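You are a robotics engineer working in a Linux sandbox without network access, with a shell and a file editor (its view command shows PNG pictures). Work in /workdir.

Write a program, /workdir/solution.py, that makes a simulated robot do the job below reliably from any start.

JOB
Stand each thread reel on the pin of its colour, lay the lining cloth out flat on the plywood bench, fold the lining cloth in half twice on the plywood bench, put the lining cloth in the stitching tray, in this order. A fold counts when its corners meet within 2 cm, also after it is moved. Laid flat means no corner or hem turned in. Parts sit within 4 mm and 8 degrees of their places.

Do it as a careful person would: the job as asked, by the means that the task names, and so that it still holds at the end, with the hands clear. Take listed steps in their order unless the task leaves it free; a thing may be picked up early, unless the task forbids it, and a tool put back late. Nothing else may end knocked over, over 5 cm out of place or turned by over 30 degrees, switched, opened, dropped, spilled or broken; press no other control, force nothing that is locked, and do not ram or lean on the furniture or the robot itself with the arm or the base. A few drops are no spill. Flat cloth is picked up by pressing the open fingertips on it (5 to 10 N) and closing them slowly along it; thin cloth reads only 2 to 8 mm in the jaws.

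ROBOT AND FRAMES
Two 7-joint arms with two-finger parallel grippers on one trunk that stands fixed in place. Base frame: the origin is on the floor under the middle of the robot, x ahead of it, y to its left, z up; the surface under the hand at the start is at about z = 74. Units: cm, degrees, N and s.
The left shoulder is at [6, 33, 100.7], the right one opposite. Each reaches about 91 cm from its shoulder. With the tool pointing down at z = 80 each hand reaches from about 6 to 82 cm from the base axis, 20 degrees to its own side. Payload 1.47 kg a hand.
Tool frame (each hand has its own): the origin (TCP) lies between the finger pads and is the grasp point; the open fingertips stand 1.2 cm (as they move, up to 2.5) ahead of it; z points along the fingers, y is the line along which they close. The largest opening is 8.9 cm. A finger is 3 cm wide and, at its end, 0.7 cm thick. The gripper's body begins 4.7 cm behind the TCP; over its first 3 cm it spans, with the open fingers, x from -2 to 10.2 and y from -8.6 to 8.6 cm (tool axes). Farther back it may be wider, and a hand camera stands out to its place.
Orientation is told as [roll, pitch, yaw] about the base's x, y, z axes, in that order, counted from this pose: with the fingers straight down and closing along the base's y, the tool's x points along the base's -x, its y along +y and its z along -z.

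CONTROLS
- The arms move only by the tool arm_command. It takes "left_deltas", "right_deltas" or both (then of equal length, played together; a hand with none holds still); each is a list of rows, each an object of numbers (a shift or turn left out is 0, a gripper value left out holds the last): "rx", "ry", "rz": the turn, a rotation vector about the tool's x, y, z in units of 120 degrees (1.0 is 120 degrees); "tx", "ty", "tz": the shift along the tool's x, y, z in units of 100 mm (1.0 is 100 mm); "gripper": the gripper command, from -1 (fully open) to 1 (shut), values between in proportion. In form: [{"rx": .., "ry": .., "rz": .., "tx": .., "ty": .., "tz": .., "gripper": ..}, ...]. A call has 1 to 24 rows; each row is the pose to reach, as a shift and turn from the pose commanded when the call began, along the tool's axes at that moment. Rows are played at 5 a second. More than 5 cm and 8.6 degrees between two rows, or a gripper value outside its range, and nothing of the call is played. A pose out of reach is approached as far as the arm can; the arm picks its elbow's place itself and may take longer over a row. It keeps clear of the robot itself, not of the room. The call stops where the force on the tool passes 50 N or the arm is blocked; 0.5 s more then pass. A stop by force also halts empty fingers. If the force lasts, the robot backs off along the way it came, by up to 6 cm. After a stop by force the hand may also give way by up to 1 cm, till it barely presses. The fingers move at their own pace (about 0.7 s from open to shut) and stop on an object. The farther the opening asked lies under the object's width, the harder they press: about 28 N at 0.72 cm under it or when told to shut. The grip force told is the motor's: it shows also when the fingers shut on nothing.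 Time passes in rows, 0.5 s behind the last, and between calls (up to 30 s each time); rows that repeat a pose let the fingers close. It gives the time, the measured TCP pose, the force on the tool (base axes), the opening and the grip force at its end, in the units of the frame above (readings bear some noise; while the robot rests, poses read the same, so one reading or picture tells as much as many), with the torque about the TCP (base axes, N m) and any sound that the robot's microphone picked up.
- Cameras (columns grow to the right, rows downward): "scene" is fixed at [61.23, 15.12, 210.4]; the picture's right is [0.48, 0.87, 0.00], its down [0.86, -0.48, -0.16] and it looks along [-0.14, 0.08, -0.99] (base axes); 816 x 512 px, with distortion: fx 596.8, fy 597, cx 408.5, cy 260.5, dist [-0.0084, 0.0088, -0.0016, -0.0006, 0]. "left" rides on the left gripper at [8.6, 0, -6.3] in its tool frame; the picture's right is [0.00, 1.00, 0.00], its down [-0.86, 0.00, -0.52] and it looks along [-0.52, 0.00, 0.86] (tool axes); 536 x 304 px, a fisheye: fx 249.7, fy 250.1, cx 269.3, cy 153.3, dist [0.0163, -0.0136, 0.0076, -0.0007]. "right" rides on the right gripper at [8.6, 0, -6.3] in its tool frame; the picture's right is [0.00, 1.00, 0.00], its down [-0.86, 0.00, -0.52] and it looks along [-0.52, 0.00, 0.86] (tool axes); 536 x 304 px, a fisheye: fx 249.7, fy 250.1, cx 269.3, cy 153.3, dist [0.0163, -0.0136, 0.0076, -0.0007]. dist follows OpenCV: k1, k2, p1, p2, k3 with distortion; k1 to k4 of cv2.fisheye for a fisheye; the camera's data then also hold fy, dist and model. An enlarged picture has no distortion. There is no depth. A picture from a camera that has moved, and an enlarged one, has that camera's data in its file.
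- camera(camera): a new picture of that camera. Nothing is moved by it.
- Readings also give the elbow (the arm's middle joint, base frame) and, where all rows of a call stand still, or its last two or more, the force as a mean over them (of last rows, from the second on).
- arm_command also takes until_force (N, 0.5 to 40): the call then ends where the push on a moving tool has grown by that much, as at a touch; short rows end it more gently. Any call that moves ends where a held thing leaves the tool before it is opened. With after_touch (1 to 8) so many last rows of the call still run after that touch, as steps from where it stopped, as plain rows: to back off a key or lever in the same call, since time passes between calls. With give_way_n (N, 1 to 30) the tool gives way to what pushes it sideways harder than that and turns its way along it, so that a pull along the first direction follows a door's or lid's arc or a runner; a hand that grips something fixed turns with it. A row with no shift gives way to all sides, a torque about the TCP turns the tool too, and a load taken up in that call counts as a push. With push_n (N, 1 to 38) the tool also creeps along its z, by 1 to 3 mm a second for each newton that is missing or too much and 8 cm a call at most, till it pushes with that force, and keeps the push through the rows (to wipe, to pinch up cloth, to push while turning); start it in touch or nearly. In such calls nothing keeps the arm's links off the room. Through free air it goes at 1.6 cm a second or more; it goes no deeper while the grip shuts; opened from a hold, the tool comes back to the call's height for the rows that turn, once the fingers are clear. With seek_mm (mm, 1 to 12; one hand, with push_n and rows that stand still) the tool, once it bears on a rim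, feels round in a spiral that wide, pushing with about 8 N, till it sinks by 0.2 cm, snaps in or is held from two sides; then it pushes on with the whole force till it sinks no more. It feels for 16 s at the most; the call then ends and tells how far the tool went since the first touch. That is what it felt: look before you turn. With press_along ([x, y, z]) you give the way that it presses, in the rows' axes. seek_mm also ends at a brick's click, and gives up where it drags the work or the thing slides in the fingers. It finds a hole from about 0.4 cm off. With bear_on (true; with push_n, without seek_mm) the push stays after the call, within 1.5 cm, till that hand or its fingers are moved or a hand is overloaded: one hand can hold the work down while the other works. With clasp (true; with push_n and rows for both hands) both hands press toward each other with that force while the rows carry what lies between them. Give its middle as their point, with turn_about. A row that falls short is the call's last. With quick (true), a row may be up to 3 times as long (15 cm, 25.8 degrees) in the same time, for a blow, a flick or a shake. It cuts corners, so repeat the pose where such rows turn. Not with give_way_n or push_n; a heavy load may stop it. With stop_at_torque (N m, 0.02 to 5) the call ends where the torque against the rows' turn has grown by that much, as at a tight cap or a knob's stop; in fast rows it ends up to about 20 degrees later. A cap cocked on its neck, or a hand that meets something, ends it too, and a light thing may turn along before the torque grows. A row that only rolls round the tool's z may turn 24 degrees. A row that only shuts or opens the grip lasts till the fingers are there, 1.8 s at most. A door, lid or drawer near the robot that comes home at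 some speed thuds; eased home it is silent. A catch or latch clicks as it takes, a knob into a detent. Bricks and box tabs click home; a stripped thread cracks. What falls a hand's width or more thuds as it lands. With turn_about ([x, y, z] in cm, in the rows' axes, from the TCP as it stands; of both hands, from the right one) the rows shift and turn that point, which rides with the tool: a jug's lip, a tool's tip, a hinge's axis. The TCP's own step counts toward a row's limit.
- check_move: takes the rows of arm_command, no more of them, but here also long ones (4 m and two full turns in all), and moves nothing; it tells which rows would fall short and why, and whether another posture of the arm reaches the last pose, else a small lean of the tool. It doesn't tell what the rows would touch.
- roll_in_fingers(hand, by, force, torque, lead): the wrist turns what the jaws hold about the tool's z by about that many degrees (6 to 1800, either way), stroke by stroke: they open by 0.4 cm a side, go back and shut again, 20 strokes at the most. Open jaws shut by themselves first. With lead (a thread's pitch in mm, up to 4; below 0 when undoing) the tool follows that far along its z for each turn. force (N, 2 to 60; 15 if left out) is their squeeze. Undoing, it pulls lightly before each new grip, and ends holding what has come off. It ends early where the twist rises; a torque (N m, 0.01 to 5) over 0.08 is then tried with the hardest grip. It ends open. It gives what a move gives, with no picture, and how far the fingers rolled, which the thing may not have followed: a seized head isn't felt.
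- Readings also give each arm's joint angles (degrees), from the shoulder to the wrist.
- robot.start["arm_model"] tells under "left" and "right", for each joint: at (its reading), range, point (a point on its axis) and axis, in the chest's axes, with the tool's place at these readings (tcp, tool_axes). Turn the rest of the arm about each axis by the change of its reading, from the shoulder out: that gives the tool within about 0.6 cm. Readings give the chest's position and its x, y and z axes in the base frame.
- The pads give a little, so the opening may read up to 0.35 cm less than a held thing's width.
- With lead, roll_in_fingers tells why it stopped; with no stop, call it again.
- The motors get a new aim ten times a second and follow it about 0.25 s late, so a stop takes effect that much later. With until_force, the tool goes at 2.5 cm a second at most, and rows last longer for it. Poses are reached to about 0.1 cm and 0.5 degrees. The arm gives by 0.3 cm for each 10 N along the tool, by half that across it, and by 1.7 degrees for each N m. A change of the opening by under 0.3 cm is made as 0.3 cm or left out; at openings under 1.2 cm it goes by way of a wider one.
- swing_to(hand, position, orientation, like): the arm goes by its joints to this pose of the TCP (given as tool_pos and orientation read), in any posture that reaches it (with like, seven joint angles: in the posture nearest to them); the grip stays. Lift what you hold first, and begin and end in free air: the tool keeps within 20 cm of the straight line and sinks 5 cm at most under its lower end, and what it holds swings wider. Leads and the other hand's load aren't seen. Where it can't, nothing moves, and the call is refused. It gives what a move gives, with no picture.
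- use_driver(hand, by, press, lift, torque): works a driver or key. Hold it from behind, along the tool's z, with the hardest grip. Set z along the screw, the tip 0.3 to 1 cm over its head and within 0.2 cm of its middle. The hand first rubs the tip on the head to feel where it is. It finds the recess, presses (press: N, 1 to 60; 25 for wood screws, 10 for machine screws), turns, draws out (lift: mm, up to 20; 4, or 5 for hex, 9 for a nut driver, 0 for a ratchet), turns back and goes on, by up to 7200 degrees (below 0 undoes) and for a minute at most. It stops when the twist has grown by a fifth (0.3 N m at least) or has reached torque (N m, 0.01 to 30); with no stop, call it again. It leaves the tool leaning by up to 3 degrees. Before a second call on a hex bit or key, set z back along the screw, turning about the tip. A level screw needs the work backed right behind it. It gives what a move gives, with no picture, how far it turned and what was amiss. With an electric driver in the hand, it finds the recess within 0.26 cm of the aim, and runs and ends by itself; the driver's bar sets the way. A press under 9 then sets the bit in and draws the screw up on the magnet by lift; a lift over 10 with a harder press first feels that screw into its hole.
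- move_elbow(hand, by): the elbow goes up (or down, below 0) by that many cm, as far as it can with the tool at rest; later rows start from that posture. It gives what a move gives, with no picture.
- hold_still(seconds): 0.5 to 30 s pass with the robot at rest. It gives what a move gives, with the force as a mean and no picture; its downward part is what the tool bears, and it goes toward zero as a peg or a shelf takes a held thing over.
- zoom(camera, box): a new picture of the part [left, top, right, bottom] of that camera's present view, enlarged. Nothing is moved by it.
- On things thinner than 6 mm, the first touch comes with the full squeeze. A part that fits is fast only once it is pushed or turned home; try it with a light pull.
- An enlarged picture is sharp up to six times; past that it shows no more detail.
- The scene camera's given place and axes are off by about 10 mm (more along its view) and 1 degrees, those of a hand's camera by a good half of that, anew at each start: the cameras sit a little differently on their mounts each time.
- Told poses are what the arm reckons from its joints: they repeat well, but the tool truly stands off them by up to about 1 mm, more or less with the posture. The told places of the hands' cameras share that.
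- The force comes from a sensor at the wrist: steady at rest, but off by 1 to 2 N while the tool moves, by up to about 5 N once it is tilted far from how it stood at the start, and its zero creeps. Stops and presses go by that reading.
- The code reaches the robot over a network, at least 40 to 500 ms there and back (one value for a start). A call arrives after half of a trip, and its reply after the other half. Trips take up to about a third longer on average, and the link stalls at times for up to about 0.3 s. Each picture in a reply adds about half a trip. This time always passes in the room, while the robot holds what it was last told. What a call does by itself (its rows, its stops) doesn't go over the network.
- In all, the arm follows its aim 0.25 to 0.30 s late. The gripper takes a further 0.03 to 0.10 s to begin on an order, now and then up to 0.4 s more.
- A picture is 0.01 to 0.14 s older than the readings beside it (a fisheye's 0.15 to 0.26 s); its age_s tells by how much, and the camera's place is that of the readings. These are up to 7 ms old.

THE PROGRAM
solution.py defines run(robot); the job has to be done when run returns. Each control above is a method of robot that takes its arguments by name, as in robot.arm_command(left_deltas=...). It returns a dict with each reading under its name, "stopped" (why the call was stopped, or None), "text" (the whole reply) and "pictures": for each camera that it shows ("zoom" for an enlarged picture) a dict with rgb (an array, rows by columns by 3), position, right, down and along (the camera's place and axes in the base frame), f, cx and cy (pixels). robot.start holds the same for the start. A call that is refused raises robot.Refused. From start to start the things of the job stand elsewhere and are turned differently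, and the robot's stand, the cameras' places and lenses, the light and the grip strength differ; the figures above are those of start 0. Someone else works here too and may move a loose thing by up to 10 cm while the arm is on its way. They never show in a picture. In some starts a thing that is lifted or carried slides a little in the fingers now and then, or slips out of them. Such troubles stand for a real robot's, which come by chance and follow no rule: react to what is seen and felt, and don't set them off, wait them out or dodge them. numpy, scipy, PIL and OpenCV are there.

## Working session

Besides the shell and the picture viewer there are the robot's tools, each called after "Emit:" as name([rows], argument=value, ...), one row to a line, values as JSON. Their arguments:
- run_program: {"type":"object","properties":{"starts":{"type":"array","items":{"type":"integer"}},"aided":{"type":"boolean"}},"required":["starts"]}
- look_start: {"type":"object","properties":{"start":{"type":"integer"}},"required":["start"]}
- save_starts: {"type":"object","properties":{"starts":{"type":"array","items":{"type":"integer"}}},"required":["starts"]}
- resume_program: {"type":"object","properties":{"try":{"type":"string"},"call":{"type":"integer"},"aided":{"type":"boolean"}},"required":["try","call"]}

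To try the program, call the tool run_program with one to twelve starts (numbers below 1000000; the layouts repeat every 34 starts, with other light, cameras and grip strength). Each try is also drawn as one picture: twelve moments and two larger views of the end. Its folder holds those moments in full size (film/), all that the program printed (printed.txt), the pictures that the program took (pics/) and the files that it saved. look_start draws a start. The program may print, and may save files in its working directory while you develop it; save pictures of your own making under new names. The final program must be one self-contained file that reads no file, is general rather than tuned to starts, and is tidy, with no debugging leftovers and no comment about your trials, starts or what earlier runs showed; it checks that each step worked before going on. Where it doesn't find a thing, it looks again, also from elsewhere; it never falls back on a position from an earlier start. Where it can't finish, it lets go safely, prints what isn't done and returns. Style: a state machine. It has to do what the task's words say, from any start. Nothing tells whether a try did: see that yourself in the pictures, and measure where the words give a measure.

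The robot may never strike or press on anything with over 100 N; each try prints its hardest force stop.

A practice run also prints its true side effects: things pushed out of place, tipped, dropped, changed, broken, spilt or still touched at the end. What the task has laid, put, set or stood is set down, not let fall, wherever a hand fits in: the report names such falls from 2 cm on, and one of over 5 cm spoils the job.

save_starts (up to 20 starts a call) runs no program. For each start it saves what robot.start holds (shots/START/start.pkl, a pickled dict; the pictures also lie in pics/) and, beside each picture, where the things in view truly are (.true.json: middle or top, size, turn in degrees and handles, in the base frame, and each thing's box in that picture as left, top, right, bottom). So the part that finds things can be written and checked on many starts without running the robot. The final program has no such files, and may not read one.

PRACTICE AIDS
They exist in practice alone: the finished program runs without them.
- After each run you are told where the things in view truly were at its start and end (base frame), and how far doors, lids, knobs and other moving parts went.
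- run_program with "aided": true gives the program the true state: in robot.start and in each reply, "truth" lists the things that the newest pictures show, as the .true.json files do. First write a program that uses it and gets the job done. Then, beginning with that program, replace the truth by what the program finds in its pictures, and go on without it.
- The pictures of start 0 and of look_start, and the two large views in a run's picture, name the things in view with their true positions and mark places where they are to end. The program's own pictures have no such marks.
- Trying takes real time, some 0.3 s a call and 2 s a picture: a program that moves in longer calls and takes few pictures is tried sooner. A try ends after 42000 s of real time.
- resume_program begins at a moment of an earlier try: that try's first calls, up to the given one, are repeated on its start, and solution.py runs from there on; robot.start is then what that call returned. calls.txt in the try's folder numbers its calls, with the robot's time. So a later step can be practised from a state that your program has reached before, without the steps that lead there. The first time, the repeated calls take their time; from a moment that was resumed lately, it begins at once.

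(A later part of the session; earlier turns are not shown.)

```bash
cd /workdir; cat src/a_head.py src/b_arm.py src/z_main.py
```

```text
import itertools
import math
from collections import Counter
from contextlib import suppress
from dataclasses import dataclass, replace
from functools import cached_property

import cv2
import numpy as np
from scipy import ndimage
from scipy.optimize import least_squares
from scipy.spatial.transform import Rotation

HANDS = ("left", "right")
SIDE = {"left": 1.0, "right": -1.0}
OTHER = {"left": "right", "right": "left"}
UP = np.array([0.0, 0.0, 1.0])
MAX_OPENING = 8.9

# Sizes of the things of the job, in cm.
BENCH_Z, BENCH_DEPTH, BENCH_WIDTH = 74.0, 79.0, 116.5
BOARD_HALF, BOARD_THICKNESS = (15.0, 4.0), 0.9
REEL_RADIUS, REEL_HEIGHT, BORE_RADIUS = 1.5, 5.6, 0.46
TRAY_HALF, TRAY_RIM_Z, TRAY_FLOOR_Z = (14.0, 19.0), 77.5, 74.5
TRAY_BAY, TRAY_BAY_HALF = (0.0, -3.5), (13.0, 14.5)
BAY_TO_OUTSIDE = (14.0, 22.5, 14.0, 15.5)  # the second is over the pins
PIN_ROW, PIN_SPACING, PIN_TOP_Z = 14.7, 5.4, 79.5
DISC_RADIUS, DISC_Z = 2.2, 76.0
SEATED_TOP_Z = DISC_Z + REEL_HEIGHT
CLOTH_SIDES, CLOTH_THICKNESS = (37.1, 43.0), 0.2
COLOURS = ("pink", "black", "white", "blue", "yellow")


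def unit(v):
    v = np.asarray(v, float)
    return v / np.maximum(np.linalg.norm(v, axis=-1, keepdims=True), 1e-9)


def length(v):
    return np.linalg.norm(np.asarray(v, float), axis=-1)


def wrap(angle):
    return (angle + 180.0) % 360.0 - 180.0


def bearing(v):
    return math.degrees(math.atan2(v[1], v[0]))


def way(angle):
    return np.array([math.cos(math.radians(angle)), math.sin(math.radians(angle))])


def across(v):
    return np.array([-v[1], v[0]])


def at(xy, z):
    """Points of the plan, put at a height."""
    xy = np.asarray(xy, float)[..., :2]
    return np.concatenate([xy, np.broadcast_to(np.asarray(z, float)[..., None], xy.shape[:-1] + (1,))], -1)


def turning(vector):
    """The matrix of a rotation vector in degrees."""
    return cv2.Rodrigues(np.radians(np.asarray(vector, float)))[0]


def spokes(count):
    angles = np.arange(count) * 2 * np.pi / count
    return np.column_stack([np.cos(angles), np.sin(angles)])


# ---------------------------------------------------------------- arm model

# The stretched right arm, seen from its shoulder; the left one is its mirror image.
JOINT_POINTS = np.array([[0, 0, 0], [0, 0, 0], [0, 0, 29.3], [5.25, 0, 29.3],
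                         [-2.5, 0, 63.55], [-2.5, 0, 63.55], [-10.1, 0, 73.25]])
TCP_POINT = np.array([-10.1, 0, 88.25])
JOINT_LOW = np.array([-168, -62, -80, 22, -168, -88, -168])
JOINT_HIGH = np.array([168, 112, 80, 172, 168, 170, 168])
# Balls that cover the links: link, middle, radius.
ARM_BALLS = np.array([
    [0, 0, 0, -14, 6.5], [0, 0, 0, -6, 6.5], [1, 0, 6, 0, 7], [1, 0, 5, 9, 6], [1, 0, 0, 17, 6], [2, 2, 1, 24, 6], [2, 5.25, 2, 29.3, 6],
    [3, 5.25, -7, 29.3, 6], [3, 1, -7, 34, 5.5], [3, -2.5, -4, 38, 5.5], [3, -2.5, 0, 42, 5.5],
    [4, -2.5, 0, 48, 5], [4, -2.5, -3.5, 54, 4], [4, -2.5, -6, 59, 4], [4, -2.5, -5, 63.55, 5],
    [5, -2.5, 0, 63.55, 5], [5, -2.5, 5, 63.55, 5], [5, -10.1, 4, 63.55, 5], [5, -10.1, 0, 64.5, 5],
    [5, -10.1, 0, 70, 5]])
UPPER_ARM = 10  # so many of them reach to just past the elbow
# Balls that cover the gripper and its camera, in the tool's frame.
HAND_BALLS = np.array([
    [0, 0, -13, 4.2], [0, 2.6, -9.5, 3], [0, -2.6, -9.5, 3], [0, 0, -6.7, 2.2],
    [5.5, 0, -12, 1.8], [8.8, 0, -10, 1.8], [9.0, 1.0, -7.0, 2.2], [9.0, -1.0, -7.0, 2.2], [-4, 0, -13, 3.2]])
# The same for a finger: x, out from its pad, back from its tip, radius.
FINGER_BALLS = np.array([
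    [1.05, 0.35, 0.5, 0.55], [-1.05, 0.35, 0.5, 0.55], [0, 0.35, 0.5, 0.55],
    [0.9, 0.6, 1.9, 0.75], [-0.9, 0.6, 1.9, 0.75], [0.7, 0.9, 3.4, 1.0], [-0.7, 0.9, 3.4, 1.0],
    [0, 1.3, 4.9, 1.5], [0.9, 2.6, 6.2, 1.6], [-0.9, 2.6, 6.2, 1.6]])


@dataclass(frozen=True)
class Pose:
    """A tool pose. heading: the bearing of the camera's side with the fingers down.
    lean: the way in which the fingers are then tipped, as long as the angle in degrees."""
    pos: np.ndarray
    heading: float
    lean: tuple = (0.0, 0.0)

    @cached_property
    def axes(self):
        c, s = way(self.heading)
        upright = np.array([[c, s, 0.0], [s, -c, 0.0], [0.0, 0.0, -1.0]])
        return turning([self.lean[1], -self.lean[0], 0.0]) @ upright

    @staticmethod
    def tilted(pos, heading, tilt=0.0):
        return Pose(np.asarray(pos, float), heading, tuple(tilt * way(heading)))

    @staticmethod
    def from_axes(pos, axes):
        lean = unit(axes[:2, 2]) * math.degrees(math.acos(np.clip(-axes[2, 2], -1, 1)))
        return Pose(np.asarray(pos, float), bearing(axes[:, 0] @ turning([lean[1], -lean[0], 0.0])), tuple(lean))

    def to(self, pos):
        return replace(self, pos=np.asarray(pos, float))

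    def shifted(self, by):
        by = np.asarray(by, float)
        return self.to(self.pos + (by if len(by) == 3 else at(by, 0.0)))

    def raised(self, by):
        return self.shifted(by * UP)

    def at_height(self, z):
        return self.to(at(self.pos, z))

    def touching(self, point, opening=0.0):
        """The same turn, with the fingertips over a point and their lowest corner at its height."""
        x, y, z = self.axes.T
        return self.to(point + (1.5 * abs(x[2]) + (opening / 2 + 0.7) * abs(y[2])) * UP - tip_ahead(opening) * z)

    def turned(self, angle, about):
        """Turned about an upright line through a point."""
        turn = turning(angle * UP)
        return Pose(about + turn @ (self.pos - about), self.heading + angle, tuple(turn[:2, :2] @ self.lean))

    def leaning(self, by):
        return replace(self, lean=tuple(np.add(self.lean, by)))

    @property
    def tips(self):
        return self.pos + tip_ahead(0.0) * self.axes[:, 2]

    def is_near(self, other):
        return length(self.pos - other.pos) < 1.0 and np.abs(self.axes - other.axes).max() < 0.2

    def blend(self, other, t):
        lean = np.array(self.lean) * (1 - t) + np.array(other.lean) * t
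        return Pose(self.pos * (1 - t) + other.pos * t,
                    self.heading * (1 - t) + other.heading * t, tuple(lean))


def tip_ahead(opening):
    """How far the fingertips stand ahead of the TCP; they swing on links of 5.5 cm."""
    return np.sqrt(5.5 ** 2 - (np.asarray(opening) / 2 - 0.9) ** 2) - 3.0


class Arm:
    """Kinematics of one arm, for many postures (rows of joint angles) at once."""

    def __init__(self, hand, chest):
        self.side = SIDE[hand]
        self.shoulder = np.asarray(chest) + [6.0, 33.0 * self.side, 0.0]

    def outward(self, pos):
        return bearing(np.asarray(pos)[:2] - self.shoulder[:2])

    def unwound(self, pose, roll=0.0):
        """The same pose, with its heading within half a turn of where a roll of the wrist points."""
        near = self.outward(pose.pos) + self.side * roll
        return replace(pose, heading=near + wrap(pose.heading - near))

    def links(self, joints):
        """Each link's turn and the place of its joint."""
        count = len(joints)
        turn = np.broadcast_to(np.eye(3), (count, 3, 3))
        place = np.broadcast_to(self.shoulder, (count, 3))
        turns, places = [], []
        for k in range(7):
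            place = place + turn @ (JOINT_POINTS[k] - JOINT_POINTS[max(k - 1, 0)])
            angle = np.radians(joints[:, k]) * (1.0 if k % 2 else -self.side)
            a, b, fixed = (2, 0, 1) if k % 2 else (0, 1, 2)
            step = np.zeros((count, 3, 3))
            step[:, fixed, fixed] = 1.0
            step[:, a, a] = step[:, b, b] = np.cos(angle)
            step[:, b, a] = np.sin(angle)
            step[:, a, b] = -step[:, b, a]
            turn = turn @ step
            turns.append(turn)
            places.append(place)
        return np.stack(turns, 1), np.stack(places, 1)

    @staticmethod
    def tool(turns, places):
        return places[:, 6] + turns[:, 6] @ (TCP_POINT - JOINT_POINTS[6]), turns[:, 6] * [-1.0, -1.0, 1.0]

    def step_toward(self, joints, pos, axes, swivel=None):
        """One least-motion step toward tool poses. With swivel (degrees, outward positive)
        the elbow is steered too. Returns the new joints and the miss before the step, in cm."""
        turns, places = self.links(joints)
        tcp, tool_axes = self.tool(turns, places)
        spin = np.where((np.arange(7) % 2 == 1)[:, None], turns[..., 1], -self.side * turns[..., 2])
        jacobian = np.concatenate([np.cross(spin, tcp[:, None] - places) / 50.0, spin], 2)
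        twist = 0.5 * np.cross(tool_axes, axes, axis=1).sum(2)
        error = np.concatenate([(pos - tcp) / 50.0, twist], 1)
        miss = 50.0 * length(error)
        if swivel is not None:
            tips = np.cross(spin, spin[:, 3:4])[..., 2:] * (np.arange(7) < 3)[:, None]
            wanted = -self.side * np.sin(np.radians(swivel))
            jacobian = np.concatenate([jacobian, 0.3 * tips], 2)
            error = np.column_stack([error, 0.3 * (wanted - spin[:, 3, 2])])
        damping = 1e-4 + 0.05 * np.square(error).sum(1)
        normal = jacobian.transpose(0, 2, 1) @ jacobian + damping[:, None, None] * np.eye(error.shape[1])
        return joints + np.degrees(jacobian @ np.linalg.solve(normal, error[..., None]))[..., 0], miss

    def wrist(self, pos, axes):
        """For tool poses: the way out from the shoulder, the tool's tilt that way, and how far out
        and up the wrist is."""
        back = pos - 24.7 * axes[..., 2] - self.shoulder
        out = unit(back[:, :2])
        tilt = np.arctan2((axes[:, :2, 2] * out).sum(1), -axes[:, 2, 2])
        return out, tilt, length(back[:, :2]) - 7.6 * np.cos(tilt), back[:, 2] - 7.6 * np.sin(tilt)

    def reaching(self, point, heading, lean=(0.0, 0.0)):
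        """The pose with the shut fingertips at a point; it leans outward or inward as far as the reach demands."""
        for more in sorted(range(-60, 91, 6), key=abs):
            pose = Pose(point, heading, lean).leaning(more * way(self.outward(point))).touching(point)
            radius, height = self.wrist(pose.pos[None], pose.axes[None])[2:]
            if radius[0] > 23.0 and np.hypot(radius, height)[0] < 62.0:
                break
        return pose

    def solve(self, poses, swivel=0.0):
        """Elbow-up postures for poses, and which of them are reached within the joints' ranges."""
        pos = np.array([p.pos for p in poses])
        axes = np.array([p.axes for p in poses])
        out, tilt, radius, height = self.wrist(pos, axes)
        span = np.clip(np.hypot(radius, height), 12.0, 63.5)
        upper, fore = 29.77, 35.12
        shoulder = np.degrees(np.arctan2(radius, height)
                              - np.arccos((upper ** 2 + span ** 2 - fore ** 2) / (2 * upper * span))) - 10.2
        elbow = 202.9 - np.degrees(np.arccos((upper ** 2 + fore ** 2 - span ** 2) / (2 * upper * fore)))
        facing = np.degrees(np.arctan2(out[:, 1], out[:, 0]))
        roll = wrap(np.array([p.heading for p in poses]) - facing)
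        zero = np.zeros(len(poses))
        joints = np.column_stack([-self.side * facing, shoulder, zero, elbow, zero,
                                  180 - np.degrees(tilt) - shoulder - elbow, self.side * roll])
        for _ in range(14):
            joints, miss = self.step_toward(joints, pos, axes, swivel)
        return joints, (miss < 0.1) & self.in_range(joints)

    def follow(self, joints, paths):
        """The postures by which the arm follows paths (equally long lists of poses) from first
        postures, and which of the paths it can keep to."""
        postures, kept = [joints], np.ones(len(joints), bool)
        for poses in zip(*paths):
            pos, axes = np.array([p.pos for p in poses]), np.array([p.axes for p in poses])
            for _ in range(5):
                joints, miss = self.step_toward(joints, pos, axes)
            postures.append(joints)
            kept &= (miss < 0.2) & self.in_range(joints)
        return np.stack(postures, 1), kept

    @staticmethod
    def in_range(joints):
        """Within the joints' ranges, and away from where shoulder or wrist lose a freedom."""
        sines, cosines = np.sin(np.radians(joints)) ** 2, np.cos(np.radians(joints)) ** 2
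        return (((joints > JOINT_LOW) & (joints < JOINT_HIGH)).all(-1)
                & (sines[..., 1] + cosines[..., 2] > 0.25) & (sines[..., 5] + cosines[..., 4] > 0.15))

    def balls(self, joints, opening):
        """Middles and radii of the balls that cover arm, hand and fingers, in that order."""
        turns, places = self.links(joints)
        link = ARM_BALLS[:, 0].astype(int)
        offsets = ARM_BALLS[:, 1:4] * [1.0, -self.side, 1.0] - JOINT_POINTS[link]
        middles = places[:, link] + (turns[:, link] @ offsets[..., None])[..., 0]
        hand, radii = hand_balls(*self.tool(turns, places), opening)
        return np.concatenate([middles, hand], 1), np.concatenate([ARM_BALLS[:, 4], radii])


def hand_balls(pos, axes, opening):
    x, out, back, radius = FINGER_BALLS.T
    fingers = [np.column_stack([x, s * (opening / 2 + out), tip_ahead(opening) - back, radius]) for s in (1, -1)]
    balls = np.vstack([HAND_BALLS, *fingers])
    return pos[:, None] + balls[:, :3] @ axes.transpose(0, 2, 1), balls[:, 3]


# ---------------------------------------------------------------- the state machine

MOST_STATES, MOST_SETBACKS, MOST_SECONDS = 400, 40, 3000.0
CLOTH_STEPS = ("laid out flat", "folded once", "folded twice", "in the stitching tray")


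class Job(ReelStates, ClothStates):
    """Each state does one step, checks it and returns the next state. A setback leads to the
    fallback state of the present part of the job."""

    def __init__(self, robot):
        self.body = Body(robot)
        self.place = Workplace(self.body)
        self.fallback = self.survey
        self.tries = Counter()
        self.colour = self.hand = self.tilt = self.spot = self.lying = None
        self.last_seen = at(self.place.corner + [25.0, 95.0], BENCH_Z)
        self.gripping, self.barred = False, []
        self.cloth = self.touch_up = self.toward_fold = self.routes = None
        self.holding = {}
        self.folds = self.cloth_steps = self.lifted_area = 0
        self.trailed = way(0.0)

    def run(self):
        state = self.survey
        for _ in range(MOST_STATES):
            if not state or self.tries["setbacks"] > MOST_SETBACKS or self.body.readings["time_s"] > MOST_SECONDS:
                break
            try:
                state = self.enter(state)
            except (Setback, self.body.robot.Refused):
                self.tries["setbacks"] += 1
                state = self.fallback
        if state:
            self.give_up()
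        for colour in set(COLOURS) - self.place.seated:
            print(f"Not done: the {colour} reel is not on its pin.")
        for step in CLOTH_STEPS[self.cloth_steps:]:
            print(f"Not done: the lining cloth is not {step}.")

    def enter(self, state):
        return state()

    def give_up(self):
        """Sets down what a hand holds and takes both hands up."""
        body = self.body
        holders = [self.hand] if self.gripping else list(self.holding)
        with suppress(Setback, body.robot.Refused):
            if holders:
                body.attempt({hand: body.pose(hand).at_height(BENCH_Z + 3.5) for hand in holders}, until_force=3)
            body.attempt({"open": dict.fromkeys(HANDS, PINCH_OPENING), "wait": 0.8})
            for hand in HANDS:
                body.withdraw(hand, TRAVEL_Z, self.place.furniture())


def run(robot):
    Job(robot).run()
```

```bash
cd /workdir; cat src/c_body.py src/e_outline.py
```

```text
# ---------------------------------------------------------------- motion

SWIVELS = (0.0, -25.0, 25.0)


class Setback(Exception):
    """A step has not gone as planned; the state machine looks again and decides anew."""


class NoWay(Setback):
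    """An arm can't get where it should; it has touched nothing."""


def block(centre, half=(0.0, 0.0), top=300.0, bottom=0.0, yaw=0.0, rounding=0.0):
    """An upright obstacle: a box in the plan, grown by rounding."""
    return [centre[0], centre[1], *half, *way(yaw), rounding, bottom, top]


def gaps(points, blocks):
    """The distance of each point from the nearest block; below zero inside."""
    nearest = np.full(points.shape[:-1], np.inf)
    for x, y, half_x, half_y, c, s, rounding, bottom, top in blocks:
        dx, dy = points[..., 0] - x, points[..., 1] - y
        a, b = np.abs(c * dx + s * dy) - half_x, np.abs(c * dy - s * dx) - half_y
        side = np.hypot(np.maximum(a, 0), np.maximum(b, 0)) + np.minimum(np.maximum(a, b), 0) - rounding
        over = np.maximum(points[..., 2] - top, bottom - points[..., 2])
        gap = np.hypot(np.maximum(side, 0), np.maximum(over, 0)) + np.minimum(np.maximum(side, over), 0)
        nearest = np.minimum(nearest, gap)
    return nearest


def apart(balls, other_balls):
    """The room to spare between the balls of the two arms, for each pair of postures."""
    (middles, radii), (others, other_radii) = balls, other_balls
    squares = (np.square(middles).sum(2)[:, :, None] + np.square(others).sum(2)[:, None]
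               - 2 * middles @ others.transpose(0, 2, 1))
    return (np.sqrt(np.maximum(squares, 0)) - radii[:, None] - other_radii).min((1, 2)) - 2.0


def between(keys, counts):
    """The poses along key poses, so many to each leg."""
    return [a.blend(b, k / n) for a, b, n in zip(keys, keys[1:], counts) for k in range(1, n + 1)]


def steps_needed(a, b, shift, turn):
    turned = abs(b.heading - a.heading) + length(np.subtract(b.lean, a.lean))
    return max(1, math.ceil(max(length(b.pos - a.pos) / shift, turned / turn)))


def leg_counts(options):
    """How many poses each leg needs to be checked at, whichever of the options is taken."""
    return np.max([[steps_needed(a, b, 4.0, 12.0) for a, b in zip(keys, keys[1:])]
                   for _, keys, *_ in options], 0).astype(int)


@dataclass
class Route:
    """Key poses for a hand, the postures along them, and the least room to spare in cm."""
    hand: str
    keys: list
    postures: np.ndarray
    room: float
    cost: float
    note: object = None

    @property
    def price(self):
        return self.cost + 40 * max(0.0, 1.0 - self.room)


def total_price(routes):
    return sum(route.price for route in routes)


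class Body:
    """The two arms: their readings, and moves that keep clear of the blocks around them."""

    MARGINS = np.repeat([2.0, 0.7, 0.1], [len(ARM_BALLS), len(HAND_BALLS), 2 * len(FINGER_BALLS)])

    def __init__(self, robot):
        self.robot = robot
        self.readings = dict(robot.start)
        self.arm = {h: Arm(h, robot.start["chest position"]) for h in HANDS}

    def call(self, control, **arguments):
        reply = getattr(self.robot, control)(**arguments)
        self.readings.update(reply)
        return reply

    @staticmethod
    def check(reply):
        if reply["stopped"]:
            raise Setback(reply["stopped"])

    def opening(self, hand):
        return self.readings[hand + "_width"]

    def force(self, hand):
        return np.array(self.readings[hand + "_ft_force"])

    def joints(self, hand):
        return np.array(self.readings[hand + "_joint angles"], float)

    def pose(self, hand):
        """The measured pose; its heading is unwound as the wrist joint is."""
        turn = Rotation.from_euler("xyz", self.readings[hand + "_orientation"], degrees=True)
        pose = Pose.from_axes(self.readings[hand + "_tool_pos"], turn.as_matrix() * [-1.0, 1.0, -1.0])
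        return self.arm[hand].unwound(pose, self.joints(hand)[6])

    # Planning.

    def room(self, hand, postures, opening, blocks, other=None):
        """For each posture, the room to spare among blocks and beside the other arm's postures."""
        middles, radii = self.arm[hand].balls(postures.reshape(-1, 7), opening)
        spare = gaps(middles, blocks) - radii - self.MARGINS
        solid = len(ARM_BALLS) + len(HAND_BALLS)
        above = middles[:, :solid, 2] - BENCH_Z - (radii + self.MARGINS)[:solid]
        hand_and_upper_arm = ((middles[:, len(ARM_BALLS):], radii[len(ARM_BALLS):]), (middles[:, :UPPER_ARM], radii[:UPPER_ARM]))
        room = np.min([spare.min(1), above.min(1), apart(*hand_and_upper_arm) + 1.0], 0)
        if other is not None:
            room = np.minimum(room, apart((middles, radii), self.arm[OTHER[hand]].balls(other.reshape(-1, 7), opening)))
        return room.reshape(postures.shape[:-1])

    def routes(self, hand, options, opening, blocks, other=None, counts=None, onward=False):
        """The routes for those options that a hand can follow, from any posture or onward from its
        present one. An option is a cost, a list of key poses and perhaps a note."""
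        arm = self.arm[hand]
        if onward or not options:
            swivels, first = np.zeros(len(options)), np.tile(self.joints(hand), (len(options), 1))
        else:
            swivels, poses = np.repeat(SWIVELS, len(options)), [option[1][0] for option in options] * len(SWIVELS)
            first, reached = arm.solve(poses, swivels)
            reached &= [abs(arm.unwound(pose, roll).heading - pose.heading) < 1.0 for pose, roll in zip(poses, first[:, 6])]
            options = list(itertools.compress(options * len(SWIVELS), reached))
            swivels, first = swivels[reached], first[reached]
        if not options:
            return []
        counts = leg_counts(options) if counts is None else counts
        postures, kept = arm.follow(first, [between(option[1], counts) for option in options])
        if not kept.any():
            return []
        rooms = self.room(hand, postures[kept], opening, blocks, other).min(1)
        return [Route(hand, options[k][1], postures[k], room, options[k][0] + abs(swivels[k]) / 10, *options[k][2:])
                for k, room in zip(np.flatnonzero(kept), rooms)]

    def clear_route(self, hand, options, opening, blocks, **how):
        """The cheapest route with room to spare, or None."""
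        options = sorted(options, key=lambda option: option[0])
        for first in range(0, len(options), 40):
            routes = [r for r in self.routes(hand, options[first:first + 40], opening, blocks, **how) if r.room > 0]
            if routes:
                return min(routes, key=lambda route: route.price)
        return None

    def best_route(self, hand, options, opening, blocks):
        """The same beside the other arm as it stands; there has to be one."""
        route = self.clear_route(hand, options, opening, blocks, other=self.joints(OTHER[hand]))
        if route is None:
            raise NoWay(f"no clear route for the {hand} hand")
        return route

    def routes_together(self, options, opening, blocks, **how):
        """The cheapest routes that hands can follow in step, given options for each; none if there are none."""
        counts = leg_counts(itertools.chain(*options.values()))
        choices = []
        for hand in sorted(options, reverse=True):
            choices.append([route for route in self.routes(hand, options[hand], opening, blocks, counts=counts, **how)
                            if route.room > 0])
            if not choices[-1]:
                return []
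        balls = {id(route): self.arm[route.hand].balls(route.postures, opening) for route in itertools.chain(*choices)}
        for routes in sorted(itertools.product(*choices), key=total_price)[:400]:
            first = routes[0]
            if all(apart(balls[id(first)], balls[id(route)]).min() > 0 for route in routes[1:]):
                return list(routes)
        return []

    def swing_room(self, hand, starts, ends, blocks):
        """The room to spare along swings between postures."""
        shares = np.linspace(0.0, 1.0, 17)[:, None]
        postures = starts[:, None] * (1 - shares) + ends[:, None] * shares
        return self.room(hand, postures, self.opening(hand), blocks, self.joints(OTHER[hand]))

    # Moving.

    def swing(self, hand, posture, splits=3):
        """Goes to a posture by the joints, in parts if the tool would stray far from a straight line."""
        arm = self.arm[hand]
        postures = np.linspace(self.joints(hand), posture, 9)
        pos, axes = arm.tool(*arm.links(postures))
        strays = length(pos - np.linspace(pos[0], pos[-1], 9)).max() > 19 or pos[:, 2].min() < pos[::8, 2].min() - 4
        if not (strays and splits):
            orientation = Rotation.from_matrix(axes[-1] * [-1.0, 1.0, -1.0]).as_euler("xyz", degrees=True)
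            try:
                return self.check(self.call("swing_to", hand=hand, position=pos[-1].tolist(),
                                            orientation=orientation.tolist(), like=posture.tolist()))
            except self.robot.Refused as refusal:
                if not splits:
                    raise NoWay(str(refusal)) from refusal
        self.swing(hand, postures[4], splits - 1)
        return self.swing(hand, posture, splits - 1)

    def travel(self, route, blocks):
        """Swings a hand to the beginning of a route, by way of another posture if need be."""
        hand, arm = route.hand, self.arm[route.hand]
        start, end = self.joints(hand)[None], route.postures[:1]
        direct = self.swing_room(hand, start, end, blocks)[0]
        needed = min(direct[0] - 0.5, direct[-1] - 0.5, 0.0)
        if direct.min() < needed:
            here, there = self.pose(hand), route.keys[0]
            poses = [here.blend(there, t).shifted([ahead, aside, up]) for aside in (0.0, -12.0)
                     for ahead in (0.0, 10.0, -12.0) for up in (4.0, 10.0, -5.0, 18.0) for t in (0.5, 0.0, 1.0)]
            stops, reached = arm.solve(poses * len(SWIVELS), np.repeat(SWIVELS, len(poses)))
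            followed, kept = arm.follow(start.repeat(len(poses), 0), [between([here, pose], [8]) for pose in poses])
            halfway = (start + end) / 2 + list(itertools.product(*[(0.0, -28.0, 28.0) if k in (0, 1, 3) else (0.0,) for k in range(7)]))
            stops = np.vstack([stops, followed[:, -1], halfway])
            reached = np.concatenate([reached, kept, ((halfway > JOINT_LOW) & (halfway < JOINT_HIGH)).all(1)])
            room = np.minimum(self.swing_room(hand, start, stops, blocks), self.swing_room(hand, stops, end, blocks))
            room = np.where(reached, np.minimum(room.min(1), needed), -np.inf)
            if max(room.max(), direct.min()) < needed - 1.0:
                raise NoWay(f"no clear way for the {hand} arm")
            if room.max() > direct.min():
                self.swing(hand, stops[room.argmax()])
        self.swing(hand, end[0])

    def raise_elbow(self, hand):
        """Brings an elbow that has drifted aside back up; the tool stays where it is."""
        if abs(self.joints(hand)[2]) > 25.0:
            with suppress(self.robot.Refused):
                self.call("move_elbow", hand=hand, by=12.0)

    def withdraw(self, hand, height, blocks):
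        """Takes a hand up to a height, by the way that leaves most room."""
        here = self.pose(hand)
        ends = [here.at_height(max(height, here.pos[2])).shifted(by) for by in [(0.0, 0.0), *5.0 * spokes(8)]]
        starts = np.tile(self.joints(hand), (len(ends), 1))
        postures, kept = self.arm[hand].follow(starts, [between([here, end], [6]) for end in ends])
        room = self.room(hand, postures, self.opening(hand), blocks, self.joints(OTHER[hand]))
        self.attempt({hand: ends[np.argmax(np.minimum(room, 0.0).mean(1) + kept)]}, speed=12.0)

    def play(self, tracks, aims=None, **options):
        """Plays lists of (pose, opening), a list for each hand, and returns the last reply. Hands
        that press on something go on from the aims that they were last given."""
        count = len(next(iter(tracks.values())))
        aims = aims or {h: self.pose(h) for h in tracks}
        for first in range(0, count, 24):
            rows = {h + "_deltas": self.rows(t[first - 1][0] if first else aims[h], t[first:first + 24])
                    for h, t in tracks.items()}
            reply = self.call("arm_command", **rows, **options)
            if reply["stopped"]:
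                break
        return reply

    @staticmethod
    def rows(now, track):
        back = now.axes.T
        rows = []
        for pose, opening in track:
            shift = back @ (pose.pos - now.pos) / 10.0
            turn = Rotation.from_matrix(back @ pose.axes).as_rotvec(degrees=True) / 120.0
            row = dict(zip(("tx", "ty", "tz", "rx", "ry", "rz"), map(float, (*shift, *turn))))
            if opening is not None:
                row["gripper"] = float(np.clip(1.0 - 2.0 * opening / MAX_OPENING, -1.0, 1.0))
            rows.append(row)
        return rows

    def attempt(self, *legs, speed=22.0, **options):
        """Goes through legs and returns the last reply. A leg maps hands to poses and may hold
        "speed" (cm/s), "open" (hands to openings) and "wait" (seconds at its end)."""
        hands = [h for h in HANDS if any(h in leg or h in leg.get("open", {}) for leg in legs)]
        last = {h: self.pose(h) for h in hands}
        tracks = {h: [] for h in hands}
        for leg in legs:
            goal = {h: leg.get(h, last[h]) for h in hands}
            count = max(steps_needed(last[h], goal[h], leg.get("speed", speed) / 5.0, 7.5) for h in hands)
            for h in hands:
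                poses = between([last[h], goal[h]], [count]) + [goal[h]] * round(5 * leg.get("wait", 0))
                tracks[h] += [(pose, leg.get("open", {}).get(h)) for pose in poses]
            last = goal
        return self.play(tracks, **options)

    def move(self, *legs, **options):
        """The same for a move that must not be stopped."""
        self.check(self.attempt(*legs, **options))


# ---------------------------------------------------------------- seeing the cloth

def cloth_share(seen):
    """From 0 beside the red cloth to 1 on it; a half on its edge."""
    return np.nan_to_num(np.clip(seen[..., 1] / 0.84, 0, 1) * (seen[..., 2] < 0.17 + 0.25 * seen[..., 1]))


def largest_patch(mask):
    labels, count = ndimage.label(ndimage.binary_opening(mask, iterations=2))
    if not count:
        return labels > 0
    patch = labels == 1 + np.bincount(labels.ravel())[1:].argmax()
    return ndimage.binary_fill_holes(ndimage.binary_dilation(patch, iterations=3, mask=mask))


def fit_line(points):
    """A point of the line through points, its way from first to last, and how far they stray from it."""
    middle = points.mean(0)
    _, spread, axes = np.linalg.svd(points - middle, full_matrices=False)
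    return middle, axes[0] * np.sign(axes[0] @ (points[-1] - points[0]) + 1e-9), spread[1] / math.sqrt(len(points))


def crossing(a, a_way, b, b_way):
    return a + a_way * ((b - a) @ across(b_way)) / (a_way @ across(b_way) + 1e-9)


@dataclass
class Tip:
    """A point of the cloth's outline that juts out. ways: along the outline, ahead and back.
    corner: where these would meet. quality: from 0 to 1, how much it looks like a free corner of the cloth."""
    index: int
    point: np.ndarray
    ways: tuple
    corner: np.ndarray
    quality: float


class Outline:
    """The cloth as a view shows it in the plan. rim: points around it, anticlockwise, STEP apart."""

    STEP = 0.25

    def __init__(self, view, low, high, z=BENCH_Z + CLOTH_THICKNESS):
        self.grid = Grid(low, high, 0.125)
        seen = cv2.GaussianBlur(np.nan_to_num(view.tones_at(self.grid.points(z))), (0, 0), 0.8)
        self.mask = largest_patch(cloth_share(seen) > 0.5)
        self.area = self.mask.sum() * self.grid.cell ** 2
        if self.area < 60.0:
            raise Setback("the lining cloth is not to be seen")
        contours, _ = cv2.findContours(self.mask.astype(np.uint8), cv2.RETR_EXTERNAL, cv2.CHAIN_APPROX_NONE)
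        rim = ndimage.gaussian_filter1d(self.grid.place(max(contours, key=len)[:, 0, ::-1]), 1.0, axis=0, mode="wrap")
        run = np.concatenate([[0.0], np.cumsum(length(np.diff(rim, axis=0)))])
        self.rim = np.column_stack([np.interp(np.arange(0.0, run[-1], self.STEP), run, line) for line in rim.T])
        self.depth = ndimage.distance_transform_edt(self.mask) * self.grid.cell
        lightness = seen[..., 0]
        self.creases = np.abs(cv2.GaussianBlur(lightness, (0, 0), 1.0) - cv2.GaussianBlur(lightness, (0, 0), 3.0))

    @property
    def inner_edges(self):
        """The points well inside the rim where a hem or a sharp fold shows."""
        return self.grid.place(np.argwhere((self.creases > 0.03) & (self.depth > 2.0)))

    def turned_back(self):
        return len(self.inner_edges) * self.grid.cell ** 2 > 6.0

    def stretch(self, index, start, end):
        """The rim's points between two distances along it from a point."""
        steps = np.linspace(start, end, round(abs(end - start) / self.STEP) + 1) / self.STEP
        return self.rim[(index + np.round(steps).astype(int)) % len(self.rim)]

    @cached_property
    def tips(self):
        ahead, back = unit(np.roll(self.rim, -8, 0) - self.rim), unit(self.rim - np.roll(self.rim, 8, 0))
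        turn = np.degrees(np.arctan2((across(back.T).T * ahead).sum(1), (back * ahead).sum(1)))
        return [self.tip(k) for k in np.flatnonzero((turn > 30) & (turn == ndimage.maximum_filter1d(turn, 21, mode="wrap")))]

    def tip(self, index):
        (a, ahead, a_stray), (b, back, b_stray) = (fit_line(self.stretch(index, 0.75 * s, 5.0 * s)) for s in (1, -1))
        point = self.rim[index]
        angle = (bearing(back) - bearing(ahead)) % 360
        corner = crossing(a, ahead, b, back)
        blunt = length(corner - point)
        inside = point + Grid((0.0, 0.0), (6.0, 6.0), 0.25).points(0.0)[..., :2] @ np.array([ahead, back])
        inside = inside[self.grid.read(self.depth, inside) > 0.9]
        creased = np.mean(self.grid.read(self.creases, inside) > 0.02) if len(inside) else 1.0
        quality = (np.interp(angle, (15, 50, 78, 100, 125, 160), (0.5, 0.8, 1.0, 1.0, 0.3, 0.1))
                   * np.interp(blunt, (0.4, 1.2), (1.0, 0.5))
                   * np.interp(a_stray + b_stray, (0.08, 0.3), (1.0, 0.6))
                   * np.interp(creased, (0.02, 0.3), (1.0, 0.6)))
        return Tip(index, point, (ahead, back), corner if blunt < 1.5 else point, float(quality))

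    def worth(self, a, b):
        """How likely it is that the cloth falls open when it hangs from two tips: most of all if
        a whole edge runs from the one to the other."""
        apart = length(a.point - b.point)
        run = self.STEP * min((a.index - b.index) % len(self.rim), (b.index - a.index) % len(self.rim))
        whole = max(np.interp(run - side, (-9.0, -1.0, 1.0, 5.0), (0.0, 1.0, 1.0, 0.0)) * weight
                    for side, weight in zip(CLOTH_SIDES, (1.0, 0.85)))
        straight = np.interp(apart / run, (0.82, 0.95, 0.99), (0.0, 0.8, 1.0))
        return (a.quality + b.quality + min(a.quality, b.quality)) * (0.4 + whole * straight) * min(apart / 32.0, 1.0)

    @cached_property
    def corners(self):
        """Those of the four-sided figure that fits the rim, anticlockwise."""
        corners = cv2.boxPoints(cv2.minAreaRect(self.rim.astype(np.float32))).astype(float)
        for tolerance in (3.0, 1.0):
            sides = []
            for a, b in zip(corners, np.roll(corners, -1, 0)):
                along, off = Frame(a, bearing(b - a)).local(self.rim).T
                near = (np.abs(off) < tolerance) & (along > tolerance) & (along < length(b - a) - tolerance)
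                sides.append(fit_line(self.rim[near])[:2] if near.sum() > 20 else (a, unit(b - a)))
            corners = np.array([crossing(*sides[k - 1], *sides[k]) for k in range(4)])
        return corners

    @property
    def sides(self):
        return length(np.roll(self.corners, -1, 0) - self.corners)

    @property
    def unevenness(self):
        """How far the rim and its four-sided figure are apart at the most."""
        figure = self.corners.astype(np.float32)
        return max(max(abs(cv2.pointPolygonTest(figure, tuple(point), True)) for point in self.rim[::2]),
                   length(self.rim[:, None] - self.corners).min(0).max())
```

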